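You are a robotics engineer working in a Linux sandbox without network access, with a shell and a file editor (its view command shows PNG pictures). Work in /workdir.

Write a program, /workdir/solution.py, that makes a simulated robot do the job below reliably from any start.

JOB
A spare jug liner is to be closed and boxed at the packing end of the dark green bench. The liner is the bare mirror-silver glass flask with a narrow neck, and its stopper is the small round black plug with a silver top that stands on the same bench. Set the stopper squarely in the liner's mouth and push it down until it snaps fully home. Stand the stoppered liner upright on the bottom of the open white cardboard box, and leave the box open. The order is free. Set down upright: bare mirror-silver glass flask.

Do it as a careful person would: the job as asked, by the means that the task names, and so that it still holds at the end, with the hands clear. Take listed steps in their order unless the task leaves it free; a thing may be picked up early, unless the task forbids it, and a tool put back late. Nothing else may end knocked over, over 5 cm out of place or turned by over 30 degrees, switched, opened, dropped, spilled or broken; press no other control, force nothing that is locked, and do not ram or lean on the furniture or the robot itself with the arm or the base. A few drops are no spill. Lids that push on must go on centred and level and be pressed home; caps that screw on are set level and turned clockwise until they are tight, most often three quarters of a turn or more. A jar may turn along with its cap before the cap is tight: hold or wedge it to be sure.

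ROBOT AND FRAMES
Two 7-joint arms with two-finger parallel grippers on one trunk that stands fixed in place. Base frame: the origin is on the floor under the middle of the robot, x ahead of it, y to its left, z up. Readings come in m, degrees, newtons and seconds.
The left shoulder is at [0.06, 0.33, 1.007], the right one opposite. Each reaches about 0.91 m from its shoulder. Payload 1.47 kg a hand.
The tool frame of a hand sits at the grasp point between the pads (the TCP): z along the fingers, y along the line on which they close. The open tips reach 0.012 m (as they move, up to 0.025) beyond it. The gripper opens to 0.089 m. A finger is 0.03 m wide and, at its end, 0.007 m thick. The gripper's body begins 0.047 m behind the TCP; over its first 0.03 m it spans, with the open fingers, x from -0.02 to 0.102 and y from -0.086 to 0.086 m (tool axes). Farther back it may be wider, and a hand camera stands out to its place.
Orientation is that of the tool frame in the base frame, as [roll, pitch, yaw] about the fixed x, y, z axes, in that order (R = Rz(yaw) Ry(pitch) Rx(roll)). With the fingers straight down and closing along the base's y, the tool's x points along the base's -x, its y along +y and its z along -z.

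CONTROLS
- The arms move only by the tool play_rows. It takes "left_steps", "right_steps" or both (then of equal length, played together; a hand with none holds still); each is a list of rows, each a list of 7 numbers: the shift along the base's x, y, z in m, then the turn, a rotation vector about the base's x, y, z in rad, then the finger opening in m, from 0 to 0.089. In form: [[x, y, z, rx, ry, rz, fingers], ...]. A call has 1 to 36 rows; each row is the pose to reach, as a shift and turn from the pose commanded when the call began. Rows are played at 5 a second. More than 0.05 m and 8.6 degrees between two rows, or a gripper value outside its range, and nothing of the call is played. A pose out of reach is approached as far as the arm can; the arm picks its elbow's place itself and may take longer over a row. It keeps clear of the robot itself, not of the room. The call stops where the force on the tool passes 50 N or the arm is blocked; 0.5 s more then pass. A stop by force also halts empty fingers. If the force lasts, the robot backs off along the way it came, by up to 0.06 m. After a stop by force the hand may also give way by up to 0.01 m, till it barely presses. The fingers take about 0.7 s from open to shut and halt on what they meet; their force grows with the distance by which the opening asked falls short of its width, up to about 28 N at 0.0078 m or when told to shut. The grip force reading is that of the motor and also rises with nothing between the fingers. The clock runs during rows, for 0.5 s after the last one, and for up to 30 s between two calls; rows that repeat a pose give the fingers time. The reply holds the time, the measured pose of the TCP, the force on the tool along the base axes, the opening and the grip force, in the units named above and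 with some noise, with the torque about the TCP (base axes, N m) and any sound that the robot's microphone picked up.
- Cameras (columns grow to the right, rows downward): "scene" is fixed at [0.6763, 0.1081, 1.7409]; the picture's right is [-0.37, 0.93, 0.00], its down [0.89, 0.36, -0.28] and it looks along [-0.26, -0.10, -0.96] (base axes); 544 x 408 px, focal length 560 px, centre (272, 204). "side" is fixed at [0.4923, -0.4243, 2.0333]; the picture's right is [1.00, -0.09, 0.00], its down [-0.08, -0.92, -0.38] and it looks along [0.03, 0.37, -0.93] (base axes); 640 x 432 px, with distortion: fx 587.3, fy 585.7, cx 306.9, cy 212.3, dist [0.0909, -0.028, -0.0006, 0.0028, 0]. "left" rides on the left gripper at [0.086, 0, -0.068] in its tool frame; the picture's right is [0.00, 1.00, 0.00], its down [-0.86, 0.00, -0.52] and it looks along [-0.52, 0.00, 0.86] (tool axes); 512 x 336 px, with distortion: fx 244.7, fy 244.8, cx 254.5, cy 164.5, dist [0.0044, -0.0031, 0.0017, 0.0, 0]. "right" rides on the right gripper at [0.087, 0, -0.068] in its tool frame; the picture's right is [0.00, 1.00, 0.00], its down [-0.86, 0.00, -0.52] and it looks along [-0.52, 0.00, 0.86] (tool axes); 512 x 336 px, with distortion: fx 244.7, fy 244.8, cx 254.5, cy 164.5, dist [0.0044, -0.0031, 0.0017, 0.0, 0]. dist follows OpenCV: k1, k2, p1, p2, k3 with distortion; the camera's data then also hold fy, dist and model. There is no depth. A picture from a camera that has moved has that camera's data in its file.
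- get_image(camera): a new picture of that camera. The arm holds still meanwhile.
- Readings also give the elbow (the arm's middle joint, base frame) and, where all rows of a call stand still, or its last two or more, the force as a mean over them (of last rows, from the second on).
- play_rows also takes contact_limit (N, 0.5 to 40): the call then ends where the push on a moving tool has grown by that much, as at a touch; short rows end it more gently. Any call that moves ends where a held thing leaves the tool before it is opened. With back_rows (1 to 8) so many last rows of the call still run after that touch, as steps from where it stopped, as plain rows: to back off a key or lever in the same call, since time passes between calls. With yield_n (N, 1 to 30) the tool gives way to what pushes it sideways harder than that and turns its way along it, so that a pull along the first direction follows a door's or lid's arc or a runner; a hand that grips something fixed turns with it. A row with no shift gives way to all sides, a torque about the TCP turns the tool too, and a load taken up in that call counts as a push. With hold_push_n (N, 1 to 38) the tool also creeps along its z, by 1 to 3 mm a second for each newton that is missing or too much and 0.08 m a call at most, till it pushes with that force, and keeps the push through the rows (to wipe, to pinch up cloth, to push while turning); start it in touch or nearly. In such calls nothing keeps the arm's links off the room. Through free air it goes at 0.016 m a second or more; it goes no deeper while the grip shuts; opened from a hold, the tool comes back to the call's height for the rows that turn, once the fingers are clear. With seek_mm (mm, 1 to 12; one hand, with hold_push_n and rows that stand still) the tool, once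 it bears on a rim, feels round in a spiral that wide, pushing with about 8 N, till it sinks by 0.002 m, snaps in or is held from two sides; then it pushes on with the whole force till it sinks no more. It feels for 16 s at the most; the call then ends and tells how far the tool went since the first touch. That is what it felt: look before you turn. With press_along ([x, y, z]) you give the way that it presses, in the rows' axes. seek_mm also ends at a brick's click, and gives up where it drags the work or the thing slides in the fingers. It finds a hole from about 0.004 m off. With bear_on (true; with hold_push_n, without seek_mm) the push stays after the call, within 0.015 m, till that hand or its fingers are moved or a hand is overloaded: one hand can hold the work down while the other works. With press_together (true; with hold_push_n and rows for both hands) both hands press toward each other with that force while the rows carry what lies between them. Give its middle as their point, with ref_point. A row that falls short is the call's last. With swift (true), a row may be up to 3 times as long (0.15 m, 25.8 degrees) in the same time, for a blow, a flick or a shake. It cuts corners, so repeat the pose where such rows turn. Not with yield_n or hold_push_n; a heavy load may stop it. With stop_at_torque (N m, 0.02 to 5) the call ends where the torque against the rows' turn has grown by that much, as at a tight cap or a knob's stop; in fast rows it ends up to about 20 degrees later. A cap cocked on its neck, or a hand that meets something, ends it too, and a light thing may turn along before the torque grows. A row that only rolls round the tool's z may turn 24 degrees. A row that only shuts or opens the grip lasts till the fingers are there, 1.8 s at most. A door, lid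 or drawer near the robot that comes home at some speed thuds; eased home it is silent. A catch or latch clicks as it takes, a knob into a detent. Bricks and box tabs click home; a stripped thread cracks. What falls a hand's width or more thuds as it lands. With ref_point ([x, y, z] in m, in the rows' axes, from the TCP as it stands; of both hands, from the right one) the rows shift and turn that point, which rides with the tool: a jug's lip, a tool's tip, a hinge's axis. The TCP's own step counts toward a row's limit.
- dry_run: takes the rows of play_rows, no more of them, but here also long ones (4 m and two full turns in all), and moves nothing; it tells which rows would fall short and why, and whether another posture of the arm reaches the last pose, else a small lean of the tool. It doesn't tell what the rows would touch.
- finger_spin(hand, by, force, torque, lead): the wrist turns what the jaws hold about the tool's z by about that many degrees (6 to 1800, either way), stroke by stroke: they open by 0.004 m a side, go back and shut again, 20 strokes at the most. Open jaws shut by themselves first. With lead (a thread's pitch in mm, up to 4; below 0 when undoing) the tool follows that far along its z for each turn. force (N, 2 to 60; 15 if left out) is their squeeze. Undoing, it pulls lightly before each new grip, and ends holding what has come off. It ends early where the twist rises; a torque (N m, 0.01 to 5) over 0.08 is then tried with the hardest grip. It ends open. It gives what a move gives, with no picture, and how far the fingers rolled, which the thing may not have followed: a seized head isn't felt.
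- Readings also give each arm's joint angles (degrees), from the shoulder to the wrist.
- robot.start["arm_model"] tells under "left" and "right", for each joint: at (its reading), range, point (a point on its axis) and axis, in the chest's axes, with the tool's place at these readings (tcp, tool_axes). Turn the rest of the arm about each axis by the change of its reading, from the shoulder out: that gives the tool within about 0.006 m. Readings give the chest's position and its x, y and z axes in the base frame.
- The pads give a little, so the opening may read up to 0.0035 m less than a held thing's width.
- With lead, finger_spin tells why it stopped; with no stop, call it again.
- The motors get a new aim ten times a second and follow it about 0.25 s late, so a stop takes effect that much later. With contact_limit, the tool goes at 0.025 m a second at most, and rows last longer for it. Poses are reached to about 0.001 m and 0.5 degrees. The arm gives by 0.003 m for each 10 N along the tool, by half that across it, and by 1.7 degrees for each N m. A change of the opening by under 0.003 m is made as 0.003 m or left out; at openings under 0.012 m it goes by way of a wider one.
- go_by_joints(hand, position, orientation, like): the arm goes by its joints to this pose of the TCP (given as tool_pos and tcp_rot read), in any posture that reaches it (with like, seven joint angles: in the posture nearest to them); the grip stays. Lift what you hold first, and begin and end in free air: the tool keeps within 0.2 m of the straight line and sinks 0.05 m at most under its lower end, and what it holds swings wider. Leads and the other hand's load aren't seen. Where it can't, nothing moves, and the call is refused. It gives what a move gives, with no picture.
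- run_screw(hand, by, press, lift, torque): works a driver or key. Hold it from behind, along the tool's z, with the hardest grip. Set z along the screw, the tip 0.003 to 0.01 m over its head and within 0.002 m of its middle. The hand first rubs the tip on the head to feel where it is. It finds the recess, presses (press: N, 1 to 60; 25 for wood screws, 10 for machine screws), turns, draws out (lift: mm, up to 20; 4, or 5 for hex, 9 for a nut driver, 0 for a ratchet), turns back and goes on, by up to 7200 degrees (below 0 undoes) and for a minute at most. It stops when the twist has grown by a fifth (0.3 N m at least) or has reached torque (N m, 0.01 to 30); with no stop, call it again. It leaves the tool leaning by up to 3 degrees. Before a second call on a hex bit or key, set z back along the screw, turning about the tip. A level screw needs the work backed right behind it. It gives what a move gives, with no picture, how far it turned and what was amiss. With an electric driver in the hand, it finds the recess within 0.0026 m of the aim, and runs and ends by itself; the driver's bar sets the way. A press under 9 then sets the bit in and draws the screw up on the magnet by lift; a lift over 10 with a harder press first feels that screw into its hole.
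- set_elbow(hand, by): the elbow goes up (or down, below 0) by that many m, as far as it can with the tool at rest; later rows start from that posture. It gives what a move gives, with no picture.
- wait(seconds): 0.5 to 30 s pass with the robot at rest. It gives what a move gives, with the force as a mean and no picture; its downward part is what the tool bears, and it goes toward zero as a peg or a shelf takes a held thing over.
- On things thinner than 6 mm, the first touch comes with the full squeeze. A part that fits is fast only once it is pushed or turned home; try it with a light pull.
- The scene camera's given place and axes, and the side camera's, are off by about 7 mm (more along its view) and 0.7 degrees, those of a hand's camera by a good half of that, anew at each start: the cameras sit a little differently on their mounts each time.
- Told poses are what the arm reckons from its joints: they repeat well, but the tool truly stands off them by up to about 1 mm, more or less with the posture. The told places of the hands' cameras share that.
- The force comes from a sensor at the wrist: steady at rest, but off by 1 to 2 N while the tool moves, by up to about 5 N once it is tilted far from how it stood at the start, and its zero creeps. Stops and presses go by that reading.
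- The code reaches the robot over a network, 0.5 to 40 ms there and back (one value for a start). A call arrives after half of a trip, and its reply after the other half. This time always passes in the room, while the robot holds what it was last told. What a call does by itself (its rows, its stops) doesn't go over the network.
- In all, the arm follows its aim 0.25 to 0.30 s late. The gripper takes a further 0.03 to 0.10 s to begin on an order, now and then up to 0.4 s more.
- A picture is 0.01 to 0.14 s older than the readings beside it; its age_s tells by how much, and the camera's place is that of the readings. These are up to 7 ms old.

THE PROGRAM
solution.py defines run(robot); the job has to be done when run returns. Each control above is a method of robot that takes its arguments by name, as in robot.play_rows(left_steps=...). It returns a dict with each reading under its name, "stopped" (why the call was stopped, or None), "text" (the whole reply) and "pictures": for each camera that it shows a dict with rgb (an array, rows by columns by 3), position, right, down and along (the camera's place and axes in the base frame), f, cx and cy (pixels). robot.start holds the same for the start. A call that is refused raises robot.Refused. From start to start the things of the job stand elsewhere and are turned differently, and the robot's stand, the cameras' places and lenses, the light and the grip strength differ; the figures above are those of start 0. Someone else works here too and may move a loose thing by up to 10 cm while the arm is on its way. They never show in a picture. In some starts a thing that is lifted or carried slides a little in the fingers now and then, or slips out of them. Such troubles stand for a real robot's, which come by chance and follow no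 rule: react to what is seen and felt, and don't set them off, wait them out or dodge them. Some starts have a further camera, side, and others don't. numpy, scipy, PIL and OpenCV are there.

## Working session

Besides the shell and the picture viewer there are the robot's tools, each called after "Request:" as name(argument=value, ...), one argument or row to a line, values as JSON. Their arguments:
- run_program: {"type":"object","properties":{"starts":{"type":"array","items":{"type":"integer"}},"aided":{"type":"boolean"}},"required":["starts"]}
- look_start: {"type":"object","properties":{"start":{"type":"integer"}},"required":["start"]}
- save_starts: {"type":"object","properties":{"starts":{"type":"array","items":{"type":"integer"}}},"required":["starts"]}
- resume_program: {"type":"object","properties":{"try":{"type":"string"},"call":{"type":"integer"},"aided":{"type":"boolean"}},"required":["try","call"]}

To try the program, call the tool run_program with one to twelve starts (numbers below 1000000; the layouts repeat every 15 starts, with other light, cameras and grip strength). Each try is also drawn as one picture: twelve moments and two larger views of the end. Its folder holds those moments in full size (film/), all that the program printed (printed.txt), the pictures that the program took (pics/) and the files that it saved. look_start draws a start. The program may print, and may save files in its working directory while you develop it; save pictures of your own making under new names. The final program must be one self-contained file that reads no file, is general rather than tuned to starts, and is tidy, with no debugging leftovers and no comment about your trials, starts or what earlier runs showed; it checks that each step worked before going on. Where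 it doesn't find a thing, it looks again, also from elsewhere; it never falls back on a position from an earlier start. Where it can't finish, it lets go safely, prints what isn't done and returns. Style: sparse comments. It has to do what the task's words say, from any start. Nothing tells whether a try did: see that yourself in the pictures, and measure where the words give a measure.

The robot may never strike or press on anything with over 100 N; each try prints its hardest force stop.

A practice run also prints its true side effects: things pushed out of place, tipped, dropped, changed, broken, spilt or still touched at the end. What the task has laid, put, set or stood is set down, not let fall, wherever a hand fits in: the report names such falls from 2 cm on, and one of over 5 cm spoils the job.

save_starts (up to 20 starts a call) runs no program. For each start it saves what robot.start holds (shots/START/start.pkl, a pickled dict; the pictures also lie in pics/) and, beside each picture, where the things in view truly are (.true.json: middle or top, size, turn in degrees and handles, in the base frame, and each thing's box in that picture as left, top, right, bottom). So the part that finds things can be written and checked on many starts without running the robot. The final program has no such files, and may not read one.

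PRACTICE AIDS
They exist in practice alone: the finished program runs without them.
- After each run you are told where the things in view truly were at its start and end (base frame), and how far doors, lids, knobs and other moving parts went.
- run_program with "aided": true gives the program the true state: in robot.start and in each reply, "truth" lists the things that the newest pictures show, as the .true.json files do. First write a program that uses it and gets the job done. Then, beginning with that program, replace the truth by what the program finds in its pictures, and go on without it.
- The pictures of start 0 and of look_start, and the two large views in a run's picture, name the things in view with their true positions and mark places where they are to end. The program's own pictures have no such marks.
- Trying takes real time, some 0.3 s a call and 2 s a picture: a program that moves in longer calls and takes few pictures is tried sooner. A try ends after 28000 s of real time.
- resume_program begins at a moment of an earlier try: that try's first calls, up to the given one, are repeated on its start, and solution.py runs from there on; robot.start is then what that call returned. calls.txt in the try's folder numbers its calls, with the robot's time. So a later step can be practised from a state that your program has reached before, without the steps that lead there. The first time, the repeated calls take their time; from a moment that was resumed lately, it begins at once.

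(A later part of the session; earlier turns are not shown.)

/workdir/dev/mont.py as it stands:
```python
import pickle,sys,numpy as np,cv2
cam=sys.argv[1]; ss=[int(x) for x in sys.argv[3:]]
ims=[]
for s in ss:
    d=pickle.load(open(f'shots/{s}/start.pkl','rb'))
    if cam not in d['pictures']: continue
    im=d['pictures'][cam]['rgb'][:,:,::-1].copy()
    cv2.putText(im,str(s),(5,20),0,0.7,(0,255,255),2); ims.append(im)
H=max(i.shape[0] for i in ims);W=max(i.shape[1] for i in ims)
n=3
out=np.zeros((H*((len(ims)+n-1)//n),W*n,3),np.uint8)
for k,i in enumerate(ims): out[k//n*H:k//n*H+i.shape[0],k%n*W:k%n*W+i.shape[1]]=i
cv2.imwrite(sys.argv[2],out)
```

View /workdir/dev/m1.png

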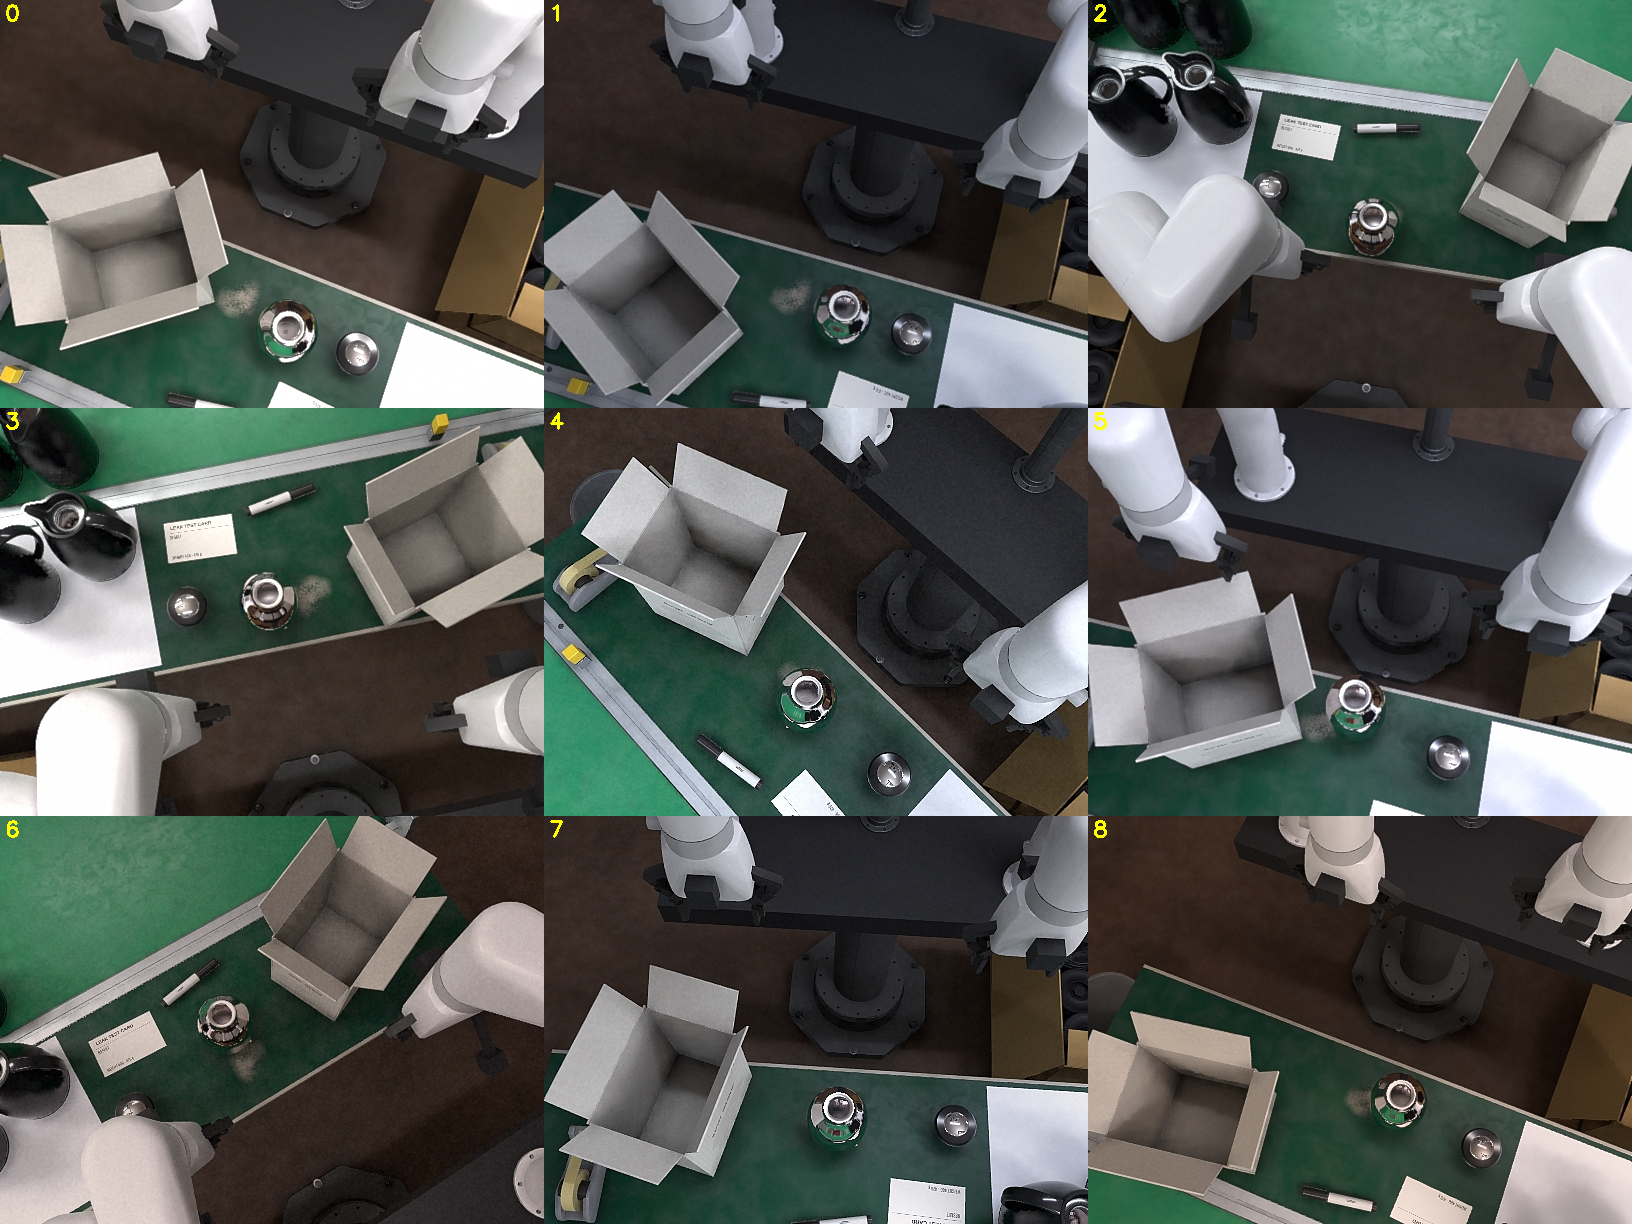

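View /workdir/dev/m2.png

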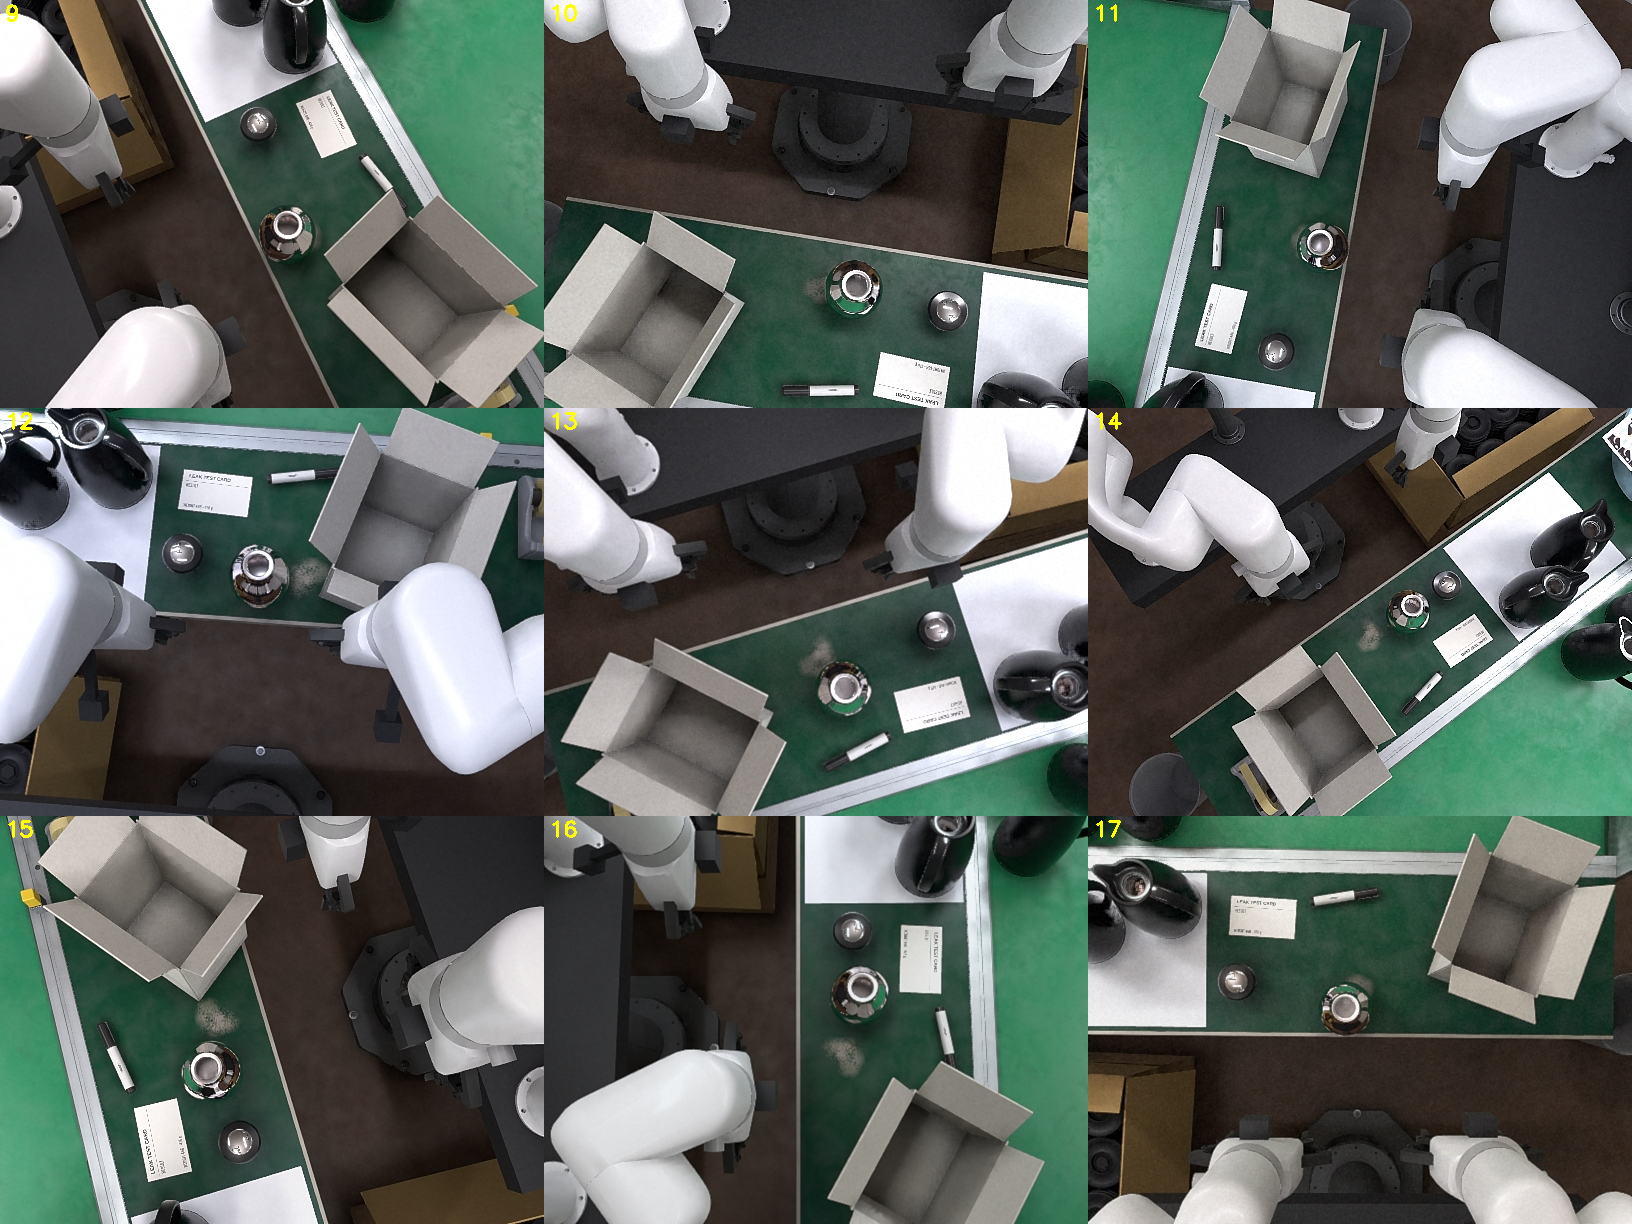

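```bash
cd /workdir; python3 dev/mont.py side dev/m1.png 0 1 2 3 4 5;python3 dev/mont.py left dev/m2.png 0 1 2 3 4 5 6 7 8; python3 - <<'E'
import json,glob
for s in [1,4,6]:
    th={}
    for f in glob.glob(f'shots/{s}/pics/*.true.json'):
        for t in json.load(open(f))['things']: th.setdefault(t['name'],[]).append({k:v for k,v in t.items() if k!='box'})
    print(s)
    for n,l in th.items():
        u=[]
        for t in l:
            if t not in u: u.append(t)
        for t in u: print('  ',t)
E
```

```text
1
   {'name': 'bare glass liner', 'centre': [0.608, 0.018, 0.825], 'size': [0.1, 0.1, 0.151], 'yaw': -176.0, 'tilt': 0, 'foot_top_z': [0.75, 0.901]}
   {'name': 'gift box', 'top': [0.693, -0.263, 0.753], 'size': [0.184, 0.144], 'yaw': -120.0}
   {'name': 'jug box front flap', 'centre': [0.611, -0.216, 0.998], 'handles': [[0.598, -0.209, 1.02]], 'moves': 'turns', 'axis': [-0.5, -0.87, 0.0], 'pivot': [0.629, -0.227, 0.969], 'now': 35.0, 'shut_open': [-90.0, 35.0]}
   {'name': 'jug box right flap', 'centre': [0.635, -0.364, 0.993], 'handles': [[0.627, -0.379, 1.012]], 'moves': 'turns', 'axis': [0.87, -0.5, 0.0], 'pivot': [0.647, -0.344, 0.965], 'now': 40.0, 'shut_open': [-90.0, 40.0]}
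   {'name': 'jug stopper', 'centre': [0.6, 0.14, 0.777], 'size': [0.07, 0.07, 0.055], 'yaw': -90.0, 'tilt': 0, 'foot_top_z': [0.75, 0.805]}
   {'name': 'silicone seal ring', 'centre': [0.748, 0.281, 0.922], 'size': [0.063, 0.063, 0.005], 'yaw': -127.0, 'tilt': 0, 'foot_top_z': [0.92, 0.925]}
   {'name': 'silicone seal ring', 'centre': [0.699, 0.428, 0.923], 'size': [0.063, 0.063, 0.005], 'yaw': 50.0, 'tilt': 0, 'foot_top_z': [0.92, 0.925]}
   {'name': 'jug box left flap', 'centre': [0.751, -0.162, 0.993], 'handles': [[0.759, -0.147, 1.012]], 'moves': 'turns', 'axis': [-0.87, 0.5, 0.0], 'pivot': [0.739, -0.182, 0.965], 'now': 40.0, 'shut_open': [-90.0, 40.0]}
   {'name': 'vacuum jug', 'centre': [0.743, 0.266, 0.852], 'size': [0.161, 0.129, 0.19], 'yaw': 70.0, 'tilt': 180, 'foot_top_z': [0.757, 0.947], 'handles': [[0.717, 0.195, 0.885]]}
   {'name': 'vacuum jug', 'centre': [0.708, 0.415, 0.852], 'size': [0.161, 0.129, 0.19], 'yaw': 125.0, 'tilt': 180, 'foot_top_z': [0.756, 0.948], 'handles': [[0.751, 0.353, 0.885]]}
   {'name': 'jug box back flap', 'centre': [0.77, -0.307, 1.002], 'handles': [[0.78, -0.313, 1.025]], 'moves': 'turns', 'axis': [0.5, 0.87, 0.0], 'pivot': [0.757, -0.3, 0.969], 'now': 25.0, 'shut_open': [-90.0, 35.0]}
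   {'name': 'jug box', 'centre': [0.693, -0.263, 0.859], 'size': [0.19, 0.15, 0.219], 'yaw': -120.0, 'tilt': 0, 'foot_top_z': [0.75, 0.969]}
   {'name': "vacuum jug's liner", 'centre': [0.748, 0.281, 0.844], 'size': [0.1, 0.1, 0.151], 'yaw': -127.0, 'tilt': 0, 'foot_top_z': [0.769, 0.92]}
   {'name': "vacuum jug's liner", 'centre': [0.699, 0.428, 0.845], 'size': [0.1, 0.1, 0.151], 'yaw': 50.0, 'tilt': 0, 'foot_top_z': [0.769, 0.921]}
   {'name': 'packing paper', 'centre': [0.664, 0.39, 0.75], 'corners': [[0.814, 0.21, 0.75], [0.814, 0.57, 0.75], [0.514, 0.57, 0.75], [0.514, 0.21, 0.75]], 'top_z': 0.75, 'own_corners': [[0.514, 0.57, 0.75], [0.514, 0.21, 0.75], [0.814, 0.21, 0.75], [0.814, 0.57, 0.75]], 'lies_open': 1.0}
   {'name': 'leak test card', 'centre': [0.73, 0.1, 0.75], 'size': [0.127, 0.076, 0.0], 'yaw': -93.0, 'tilt': 0, 'foot_top_z': [0.75, 0.75]}
4
   {'name': 'bare glass liner', 'centre': [0.565, 0.014, 0.825], 'size': [0.1, 0.1, 0.151], 'yaw': 3.0, 'tilt': 0, 'foot_top_z': [0.75, 0.901]}
   {'name': 'gift box', 'top': [0.538, -0.24, 0.753], 'size': [0.184, 0.144], 'yaw': -70.0}
   {'name': 'jug box front flap', 'centre': [0.45, -0.272, 0.998], 'handles': [[0.436, -0.277, 1.02]], 'moves': 'turns', 'axis': [0.34, -0.94, 0.0], 'pivot': [0.469, -0.265, 0.969], 'now': 35.0, 'shut_open': [-90.0, 35.0]}
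   {'name': 'jug box left flap', 'centre': [0.498, -0.13, 0.993], 'handles': [[0.492, -0.115, 1.012]], 'moves': 'turns', 'axis': [-0.94, -0.34, 0.0], 'pivot': [0.506, -0.152, 0.965], 'now': 40.0, 'shut_open': [-90.0, 40.0]}
   {'name': 'jug stopper', 'centre': [0.55, 0.19, 0.777], 'size': [0.07, 0.07, 0.055], 'yaw': -90.0, 'tilt': 0, 'foot_top_z': [0.75, 0.805]}
   {'name': 'jug box back flap', 'centre': [0.621, -0.21, 1.002], 'handles': [[0.632, -0.206, 1.025]], 'moves': 'turns', 'axis': [-0.34, 0.94, 0.0], 'pivot': [0.607, -0.215, 0.969], 'now': 25.0, 'shut_open': [-90.0, 35.0]}
   {'name': 'jug box right flap', 'centre': [0.578, -0.35, 0.993], 'handles': [[0.584, -0.365, 1.012]], 'moves': 'turns', 'axis': [0.94, 0.34, 0.0], 'pivot': [0.57, -0.328, 0.965], 'now': 40.0, 'shut_open': [-90.0, 40.0]}
   {'name': 'silicone seal ring', 'centre': [0.698, 0.331, 0.922], 'size': [0.063, 0.063, 0.005], 'yaw': -127.0, 'tilt': 0, 'foot_top_z': [0.92, 0.925]}
   {'name': 'silicone seal ring', 'centre': [0.649, 0.478, 0.923], 'size': [0.063, 0.063, 0.005], 'yaw': 50.0, 'tilt': 0, 'foot_top_z': [0.92, 0.925]}
   {'name': 'jug box', 'centre': [0.538, -0.24, 0.859], 'size': [0.19, 0.15, 0.219], 'yaw': -70.0, 'tilt': 0, 'foot_top_z': [0.75, 0.969]}
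   {'name': 'vacuum jug', 'centre': [0.693, 0.316, 0.852], 'size': [0.161, 0.129, 0.19], 'yaw': 70.0, 'tilt': 180, 'foot_top_z': [0.757, 0.947], 'handles': [[0.667, 0.245, 0.885]]}
   {'name': 'vacuum jug', 'centre': [0.658, 0.465, 0.852], 'size': [0.161, 0.129, 0.19], 'yaw': 125.0, 'tilt': 180, 'foot_top_z': [0.756, 0.948], 'handles': [[0.701, 0.403, 0.885]]}
   {'name': "vacuum jug's liner", 'centre': [0.698, 0.331, 0.844], 'size': [0.1, 0.1, 0.151], 'yaw': -127.0, 'tilt': 0, 'foot_top_z': [0.769, 0.92]}
   {'name': "vacuum jug's liner", 'centre': [0.649, 0.478, 0.845], 'size': [0.1, 0.1, 0.151], 'yaw': 50.0, 'tilt': 0, 'foot_top_z': [0.769, 0.921]}
   {'name': 'leak test card', 'centre': [0.68, 0.15, 0.75], 'size': [0.127, 0.076, 0.0], 'yaw': -93.0, 'tilt': 0, 'foot_top_z': [0.75, 0.75]}
   {'name': 'jug base', 'centre': [0.698, 0.331, 0.759], 'size': [0.129, 0.123, 0.017], 'yaw': 70.0, 'tilt': 180, 'foot_top_z': [0.75, 0.767]}
6
   {'name': 'bare glass liner', 'centre': [0.6, 0.027, 0.825], 'size': [0.1, 0.1, 0.151], 'yaw': -144.0, 'tilt': 0, 'foot_top_z': [0.75, 0.901]}
   {'name': 'gift box', 'top': [0.619, -0.216, 0.753], 'size': [0.184, 0.144], 'yaw': -67.0}
   {'name': 'jug box front flap', 'centre': [0.533, -0.254, 0.998], 'handles': [[0.519, -0.26, 1.02]], 'moves': 'turns', 'axis': [0.4, -0.92, 0.0], 'pivot': [0.552, -0.245, 0.969], 'now': 35.0, 'shut_open': [-90.0, 35.0]}
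   {'name': 'jug box left flap', 'centre': [0.572, -0.109, 0.993], 'handles': [[0.566, -0.094, 1.012]], 'moves': 'turns', 'axis': [-0.92, -0.4, 0.0], 'pivot': [0.582, -0.13, 0.965], 'now': 40.0, 'shut_open': [-90.0, 40.0]}
   {'name': 'jug box right flap', 'centre': [0.665, -0.323, 0.993], 'handles': [[0.672, -0.338, 1.012]], 'moves': 'turns', 'axis': [0.92, 0.4, 0.0], 'pivot': [0.656, -0.302, 0.965], 'now': 40.0, 'shut_open': [-90.0, 40.0]}
   {'name': 'jug box back flap', 'centre': [0.7, -0.181, 1.002], 'handles': [[0.71, -0.176, 1.025]], 'moves': 'turns', 'axis': [-0.4, 0.92, 0.0], 'pivot': [0.686, -0.187, 0.969], 'now': 25.0, 'shut_open': [-90.0, 35.0]}
   {'name': 'jug box', 'centre': [0.619, -0.216, 0.859], 'size': [0.19, 0.15, 0.219], 'yaw': -67.0, 'tilt': 0, 'foot_top_z': [0.75, 0.969]}
   {'name': 'jug stopper', 'centre': [0.55, 0.24, 0.777], 'size': [0.07, 0.07, 0.055], 'yaw': -90.0, 'tilt': 0, 'foot_top_z': [0.75, 0.805]}
   {'name': 'silicone seal ring', 'centre': [0.698, 0.381, 0.922], 'size': [0.063, 0.063, 0.005], 'yaw': -127.0, 'tilt': 0, 'foot_top_z': [0.92, 0.925]}
   {'name': 'silicone seal ring', 'centre': [0.649, 0.528, 0.923], 'size': [0.063, 0.063, 0.005], 'yaw': 50.0, 'tilt': 0, 'foot_top_z': [0.92, 0.925]}
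   {'name': 'vacuum jug', 'centre': [0.693, 0.366, 0.852], 'size': [0.161, 0.129, 0.19], 'yaw': 70.0, 'tilt': 180, 'foot_top_z': [0.757, 0.947], 'handles': [[0.667, 0.295, 0.885]]}
   {'name': 'leak test card', 'centre': [0.68, 0.2, 0.75], 'size': [0.127, 0.076, 0.0], 'yaw': -93.0, 'tilt': 0, 'foot_top_z': [0.75, 0.75]}
   {'name': "vacuum jug's liner", 'centre': [0.698, 0.381, 0.844], 'size': [0.1, 0.1, 0.151], 'yaw': -127.0, 'tilt': 0, 'foot_top_z': [0.769, 0.92]}
   {'name': 'tape dispenser', 'centre': [0.67, -0.38, 0.786], 'size': [0.15, 0.058, 0.072], 'yaw': 0.0, 'tilt': 0, 'foot_top_z': [0.75, 0.822]}
   {'name': 'marker pen', 'centre': [0.72, 0.04, 0.759], 'size': [0.135, 0.02, 0.018], 'yaw': -80.0, 'tilt': 0, 'foot_top_z': [0.75, 0.768]}
   {'name': 'jug base', 'centre': [0.698, 0.381, 0.759], 'size': [0.129, 0.123, 0.017], 'yaw': 70.0, 'tilt': 180, 'foot_top_z': [0.75, 0.767]}
```

View /workdir/dev/m1.png

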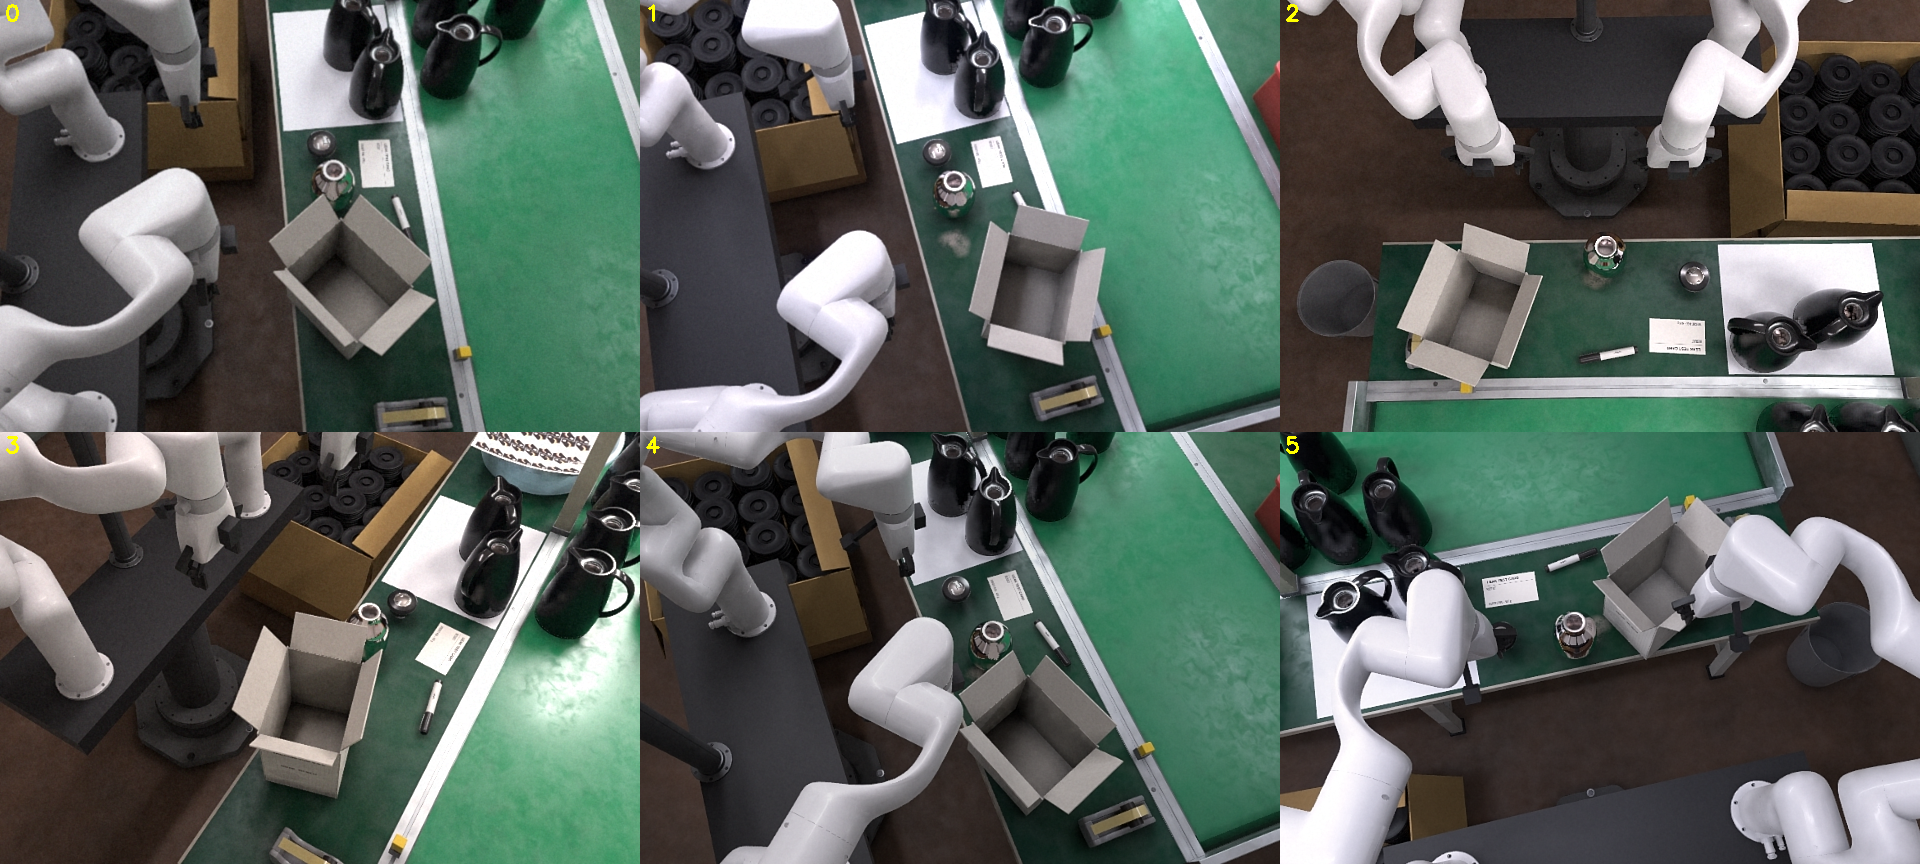

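View /workdir/dev/m2.png

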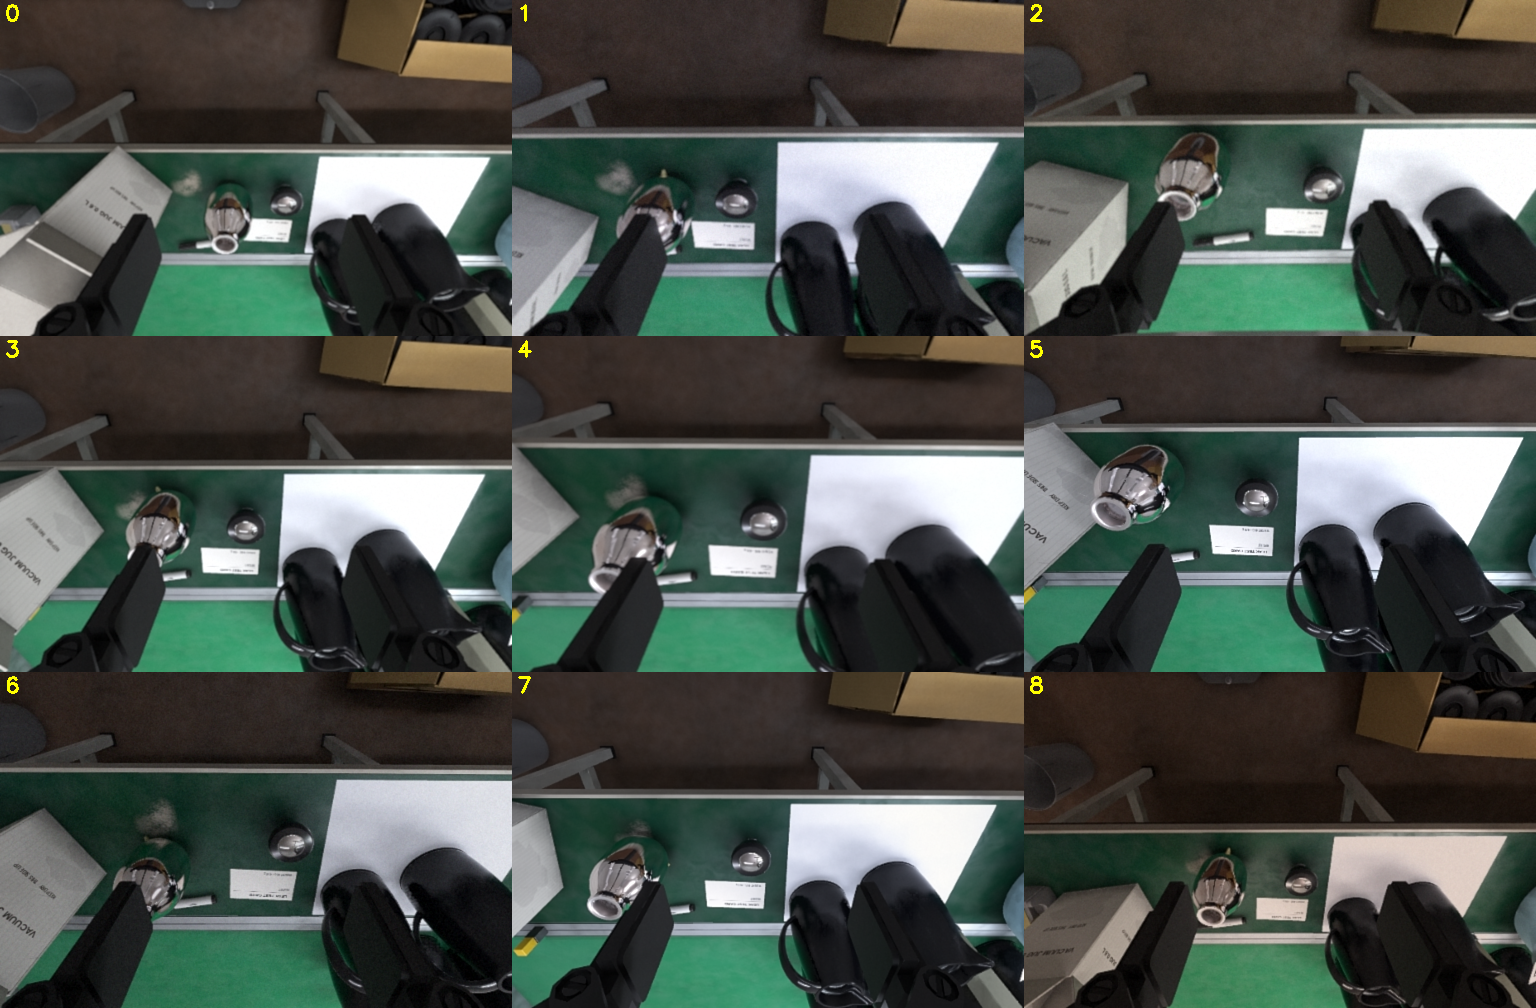

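```bash
cd /workdir; cat > dev/lib0.py <<'E'
import numpy as np, pickle, cv2
from scipy.spatial.transform import Rotation as Rot
DOWN=np.diag([-1.,1,-1])
def rz(a): return Rot.from_euler('z',a,degrees=True).as_matrix()
def ry(a): return Rot.from_euler('y',a,degrees=True).as_matrix()
def rx(a): return Rot.from_euler('x',a,degrees=True).as_matrix()
class B:
    def __init__(s,robot):
        s.r=robot; s.last=robot.start; s.open={h:min(0.089,robot.start[h+'_opening']) for h in('left','right')}; s.n=0
    def pose(s,h):
        return np.array(s.last[h+'_tool_pos']),Rot.from_euler('xyz',s.last[h+'_tcp_rot'],degrees=True).as_matrix()
    def up(s,r):
        s.last={**s.last,**r}; return r
    def rows(s,h,p,R,o,step=0.03,ang=6):
        p0,R0=s.pose(h); d=np.array(p)-p0; rv=Rot.from_matrix(R@R0.T).as_rotvec()
        n=int(max(1,np.ceil(np.linalg.norm(d)/step),np.ceil(np.degrees(np.linalg.norm(rv))/ang)))
        n=min(n,36)
        return [[*map(float,d*k/n),*map(float,rv*k/n),float(o)] for k in range(1,n+1)]
    def go(s,h,p=None,R=None,o=None,step=0.03,ang=6,**kw):
        p0,R0=s.pose(h)
        if p is None:p=p0
        if R is None:R=R0
        if o is not None: s.open[h]=o
        r=s.up(s.r.play_rows(**{h+'_steps':s.rows(h,p,R,s.open[h],step,ang)},**kw))
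        q,Q=s.pose(h)
        print('go',h,np.round(p,4),'err',np.round(q-p,4),round(np.degrees(Rot.from_matrix(Q@R.T).magnitude()),2),'stop',r['stopped'],'F',r.get(h+'_force'),'o',r.get(h+'_opening'),r.get(h+'_grip_force'),'q',r.get(h+'_joint angles'))
        return r
    def cam(s,h,c,R):
        s.go(h,np.array(c)-R@np.array([0.086,0,-0.068]),R)
    def pic(s,c,name):
        r=s.up(s.r.get_image(camera=c)); p=r['pictures'][c]
        pickle.dump({'pic':p,'state':{k:v for k,v in s.last.items() if k not in('pictures',)}},open(name+'.pkl','wb'))
        return p
def truth(r,name):
    return [t for t in r['truth'] if t['name']==name][0]
E
cat dev/lib0.py - > solution.py <<'E'
def run(robot):
    b=B(robot)
    print(type(robot.start['truth']), str(robot.start['truth'])[:300])
    print([x for x in dir(robot) if not x.startswith('_')])
    S=np.array([0.6,0.24]);L=np.array([0.553,0.019])
    H=ry(-58.85)@DOWN
    b.go('left',[0.42,0.24,1.0],DOWN)
    b.cam('left',[0.40,0.24,0.95],H)
    b.cam('left',[0.43,0.24,0.785],H); b.pic('left','stop_side')
    b.cam('left',[0.43,0.24,0.81],H); b.pic('left','stop_side2')
    b.cam('left',[0.37,0.24,0.83],H)
    b.cam('left',[0.36,0.10,0.83],rz(-23)@H); b.pic('left','liner_side')
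    b.cam('left',[0.39,0.088,0.895],rz(-23)@H); r=b.pic('left','liner_side2')
    print(b.last['text'])
    V=ry(31.15)@DOWN
    b.go('left',[0.45,0.15,1.05],DOWN)
    b.go('left',[0.553,0.019,0.96],DOWN); b.pic('left','liner_top')
    b.go('left',[0.6,0.24,0.96],DOWN); b.pic('left','stop_top')
    b.go('left',[0.6,0.24,0.85],DOWN); b.pic('left','stop_top2')
    b.go('left',[0.5,0.24,1.0],DOWN)
    r=robot.dry_run(left_steps=[[0.05*k,0,0,0,0,0,0.089] for k in range(1,10)]); print(r)
E
```

```text
(no output)
```

Request:
run_program(
  starts=[9],
  aided=true,
)

```text
start 9: the program ran to its end; ended at 22 s after 20 calls; force stops 0; side effects: none; picture: runs/002_start9/film.png
truly, at the start (base frame, m): bare glass liner middle [0.553, 0.019, 0.825], turned -6.0 degrees; gift box top [0.675, -0.176, 0.753], turned -72.0 degrees; jug box front flap middle [0.585, -0.205, 0.998], turned to 35.0 degrees (shut -90.0, open 35.0); jug box left flap middle [0.639, -0.065, 0.993], turned to 40.0 degrees (shut -90.0, open 40.0); jug box right flap middle [0.711, -0.287, 0.993], turned to 40.0 degrees (shut -90.0, open 40.0); jug box back flap middle [0.759, -0.149, 1.002], turned to 25.0 degrees (shut -90.0, open 35.0); jug stopper middle [0.6, 0.24, 0.777], turned -90.0 degrees; jug box middle [0.675, -0.176, 0.859], turned -72.0 degrees
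truly, at the end (base frame, m): bare glass liner middle [0.553, 0.019, 0.825], turned -6.0 degrees; gift box top [0.675, -0.176, 0.753], turned -72.0 degrees; jug stopper middle [0.6, 0.24, 0.777], turned -90.0 degrees; jug box front flap middle [0.585, -0.205, 0.998], turned to 35.0 degrees (shut -90.0, open 35.0); jug box left flap middle [0.639, -0.065, 0.993], turned to 40.0 degrees (shut -90.0, open 40.0); vacuum jug middle [0.743, 0.366, 0.852], turned 70.0 degrees; vacuum jug's liner middle [0.748, 0.381, 0.844], turned -127.0 degrees; leak test card middle [0.73, 0.2, 0.75], turned -93.0 degrees; vacuum jug middle [0.708, 0.515, 0.852], turned 125.0 degrees; jug base middle [0.748, 0.381, 0.759], turned 70.0 degrees; packing paper middle [0.664, 0.49, 0.75], its own corners [[0.514, 0.67, 0.75], [0.514, 0.31, 0.75], [0.814, 0.31, 0.75], [0.814, 0.67, 0.75]], 100% lying open; jug box right flap middle [0.711, -0.287, 0.993], turned to 40.0 degrees (shut -90.0, open 40.0); jug box back flap middle [0.759, -0.149, 1.002], turned to 25.0 degrees (shut -90.0, open 35.0); marker pen middle [0.77, 0.04, 0.759], turned -80.0 degrees; jug box middle [0.675, -0.176, 0.859], turned -72.0 degrees; jug base middle [0.698, 0.528, 0.759], turned 125.0 degrees
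truly, parts that move: jug box front flap turns from -90 (shut) to 35 (open) degrees: 35 at the start, 35 to 35 on the way, 35 at the end; jug box left flap turns from -90 (shut) to 40 (open) degrees: 40 at the start, 40 to 40 on the way, 40 at the end; jug box right flap turns from -90 (shut) to 40 (open) degrees: 40 at the start, 40 to 40 on the way, 40 at the end; jug box back flap turns from -90 (shut) to 35 (open) degrees: 25 at the start, 25 to 25 on the way, 25 at the end
.6, 0.24, 0.777], 'size': [0.07, 0.07, 0.055], 'yaw': -90.0, 'tilt': 0, 'foot_top_z': [0.75, 0.805]}, {'name': 'jug box front flap', 'centre': [0.585, -0.205, 0.998], 'handles': [[0.571, -0.21, 1.02]], 'moves': 'turns', 'axis': [0.31, -0.95, 0.0], 'pivot': [0.605, -0.199, 0.969], 'now': 35.0, 'shut_open': [-90.0, 35.0]}, {'name': 'jug box left flap', 'centre': [0.639, -0.065, 0.993], 'handles': [[0.634, -0.049, 1.012]], 'moves': 'turns', 'axis': [-0.95, -0.31, 0.0], 'pivot': [0.646, -0.087, 0.965], 'now': 40.0, 'shut_open': [-90.0, 40.0]}, {'name': 'vacuum jug', 'centre': [0.743, 0.366, 0.852], 'size': [0.161, 0.129, 0.19], 'yaw': 70.0, 'tilt': 180, 'foot_top_z': [0.757, 0.947], 'handles': [[0.717, 0.295, 0.885]]}, {'name': "vacuum jug's liner", 'centre': [0.748, 0.381, 0.844], 'size': [0.1, 0.1, 0.151], 'yaw': -127.0, 'tilt': 0, 'foot_top_z': [0.769, 0.92]}, {'name': 'leak test card', 'centre': [0.73, 0.2, 0.75], 'size': [0.127, 0.076, 0.0], 'yaw': -93.0, 'tilt': 0, 'foot_top_z': [0.75, 0.75]}, {'name': 'vacuum jug', 'centre': [0.708, 0.515, 0.852], 'size': [0.161, 0.129, 0.19], 'yaw': 125.0, 'tilt': 180, 'foot_top_z': [0.756, 0.948], 'handles': [[0.751, 0.453, 0.885]]}, {'name': 'jug base', 'centre': [0.748, 0.381, 0.759], 'size': [0.129, 0.123, 0.017], 'yaw': 70.0, 'tilt': 180, 'foot_top_z':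 [0.75, 0.767]}, {'name': 'packing paper', 'centre': [0.664, 0.49, 0.75], 'corners': [[0.814, 0.31, 0.75], [0.814, 0.67, 0.75], [0.514, 0.67, 0.75], [0.514, 0.31, 0.75]], 'top_z': 0.75, 'own_corners': [[0.514, 0.67, 0.75], [0.514, 0.31, 0.75], [0.814, 0.31, 0.75], [0.814, 0.67, 0.75]], 'lies_open': 1.0}, {'name': 'jug box right flap', 'centre': [0.711, -0.287, 0.993], 'handles': [[0.716, -0.303, 1.012]], 'moves': 'turns', 'axis': [0.95, 0.31, 0.0], 'pivot': [0.704, -0.265, 0.965], 'now': 40.0, 'shut_open': [-90.0, 40.0]}, {'name': 'jug box back flap', 'centre': [0.759, -0.149, 1.002], 'handles': [[0.77, -0.145, 1.025]], 'moves': 'turns', 'axis': [-0.31, 0.95, 0.0], 'pivot': [0.745, -0.153, 0.969], 'now': 25.0, 'shut_open': [-90.0, 35.0]}, {'name': 'marker pen', 'centre': [0.77, 0.04, 0.759], 'size': [0.135, 0.02, 0.018], 'yaw': -80.0, 'tilt': 0, 'foot_top_z': [0.75, 0.768]}, {'name': 'jug box', 'centre': [0.675, -0.176, 0.859], 'size': [0.19, 0.15, 0.219], 'yaw': -72.0, 'tilt': 0, 'foot_top_z': [0.75, 0.969]}, {'name': 'jug base', 'centre': [0.698, 0.528, 0.759], 'size': [0.129, 0.123, 0.017], 'yaw': 125.0, 'tilt': 180, 'foot_top_z': [0.75, 0.768]}], 'pictures': {}}
```

```bash
cd /workdir; ls runs/002_start9 runs/002_start9/pics; cut -c1-600 runs/002_start9/printed.txt | head -50; python3 - <<'E'
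import pickle,cv2,numpy as np
ims=[]
for n in ['stop_side','stop_side2','liner_side','liner_side2','liner_top','stop_top2']:
    p=pickle.load(open(f'runs/002_start9/{n}.pkl','rb'))['pic']
    ims.append(cv2.resize(p['rgb'][::-1,::-1,::-1],None,fx=1.5,fy=1.5,interpolation=cv2.INTER_CUBIC))
cv2.imwrite('dev/m1.png',np.vstack([np.hstack(ims[i:i+2]) for i in (0,2,4)]))
E
```

```text
runs/002_start9:
calls.txt
film
film.png
liner_side.pkl
liner_side2.pkl
liner_top.pkl
pics
printed.txt
solution.py
stop_side.pkl
stop_side2.pkl
stop_top.pkl
stop_top2.pkl

runs/002_start9/pics:
000_left.json
000_left.png
000_right.json
000_right.png
000_scene.json
000_scene.png
000_side.json
000_side.png
005_left.json
005_left.png
007_left.json
007_left.png
010_left.json
010_left.png
013_left.json
013_left.png
016_left.json
016_left.png
019_left.json
019_left.png
021_left.json
021_left.png
<class 'list'> [{'name': 'bare glass liner', 'centre': [0.553, 0.019, 0.825], 'size': [0.1, 0.1, 0.151], 'yaw': -6.0, 'tilt': 0, 'foot_top_z': [0.75, 0.901]}, {'name': 'gift box', 'top': [0.675, -0.176, 0.753], 'size': [0.184, 0.144], 'yaw': -72.0}, {'name': 'jug box front flap', 'centre': [0.585, -0.205, 0.998], 
['Refused', 'start']
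go left [0.42 0.24 1.  ] err [-0.0006  0.0002 -0.0004] 0.22 stop None F [0.1, -0.2, -0.1] o 0.0888 0.1 q [57.6, -26.2, -37.3, 131.2, -16.4, 71.0, -151.4]
go left [0.5027 0.24   0.9884] err [ 0.0002 -0.0004  0.0002] 0.41 stop None F [0.5, -0.6, 0.6] o 0.0888 0.1 q [27.8, -24.5, -19.5, 150.9, -121.2, 14.6, -59.6]
go left [0.5327 0.24   0.8234] err [0.0003 0.0002 0.0001] 0.11 stop None F [0.7, -0.5, 0.1] o 0.0888 0.0 q [41.5, 8.8, -26.7, 146.1, -160.0, 32.8, -5.7]
go left [0.5327 0.24   0.8484] err [-0.0005  0.0002 -0.0007] 0.25 stop None F [0.6, -0.3, 0.5] o 0.0888 0.2 q [41.4, 3.9, -27.6, 146.3, -157.2, 29.1, -11.3]
go left [0.4727 0.24   0.8684] err [0.0001 0.0001 0.0005] 0.49 stop None F [0.9, -0.4, 0.4] o 0.0888 0.0 q [40.2, -11.9, -25.5, 158.7, -148.2, 31.1, -25.0]
go left [0.4545 0.0599 0.8684] err [ 0.0003 -0.0007  0.0002] 0.22 stop None F [0.6, -0.3, 0.2] o 0.0888 0.1 q [51.0, -0.5, -14.3, 146.7, -153.0, 26.8, -17.2]
go left [0.4845 0.0479 0.9334] err [-0.0001  0.0005  0.0001] 0.33 stop None F [0.5, 0.1, 0.0] o 0.0888 0.0 q [48.1, -4.5, -15.0, 139.1, -145.0, 16.4, -29.4]
taken
go left [0.45 0.15 1.05] err [-0.0004 -0.0002 -0.0001] 0.62 stop None F [0.0, 0.0, 0.0] o 0.0888 0.1 q [64.0, -12.3, -35.6, 113.7, -6.8, 76.3, -149.7]
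go left [0.553 0.019 0.96 ] err [ 0.0012  0.0007 -0.0004] 0.37 stop None F [0.1, -0.3, -0.4] o 0.0888 0.0 q [59.7, 26.3, -34.8, 88.2, 15.4, 70.6, -157.2]
go left [0.6  0.24 0.96] err [-0.0005 -0.0003  0.0002] 0.3 stop None F [0.1, -0.2, 0.0] o 0.0888 0.1 q [31.5, 16.3, -24.8, 99.2, 7.2, 66.0, -175.5]
go left [0.6  0.24 0.85] err [ 0.0003 -0.0004  0.0002] 0.3 stop None F [0.0, -0.1, 0.2] o 0.0888 0.1 q [22.8, 22.9, -14.6, 107.8, 7.1, 50.0, -175.4]
go left [0.5  0.24 1.  ] err [-0.0004  0.      0.0002] 0.24 stop None F [0.4, -0.2, 0.1] o 0.0888 0.0 q [25.4, -5.2, -13.4, 117.1, -1.2, 68.1, -167.6]
{'stopped': None, 'text': 'left hand would fall short: row 5, 6, 7, 8, 9 (row 5: joint 7 at its end (1 is at the shoulder); short by 0.017 m and 0.0 degrees; no clear posture reaches the last pose from here)', 'left hand would fall short': 'row 5, 6, 7, 8, 9 (row 5: joint 7 at its end (1 is at the shoulder); short by 0.017 m and 0.0 degrees; no clear posture reaches the last pose from here)', 'truth': [{'name': 'bare glass liner', 'centre': [0.553, 0.019, 0.825], 'size': [0.1, 0.1, 0.151], 'yaw': -6.0, 'tilt': 0, 'foot_top_z': [0.75, 0.901]}, {'name': 'gift box', 'top': [0.675, -0.176, 0.753],
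```

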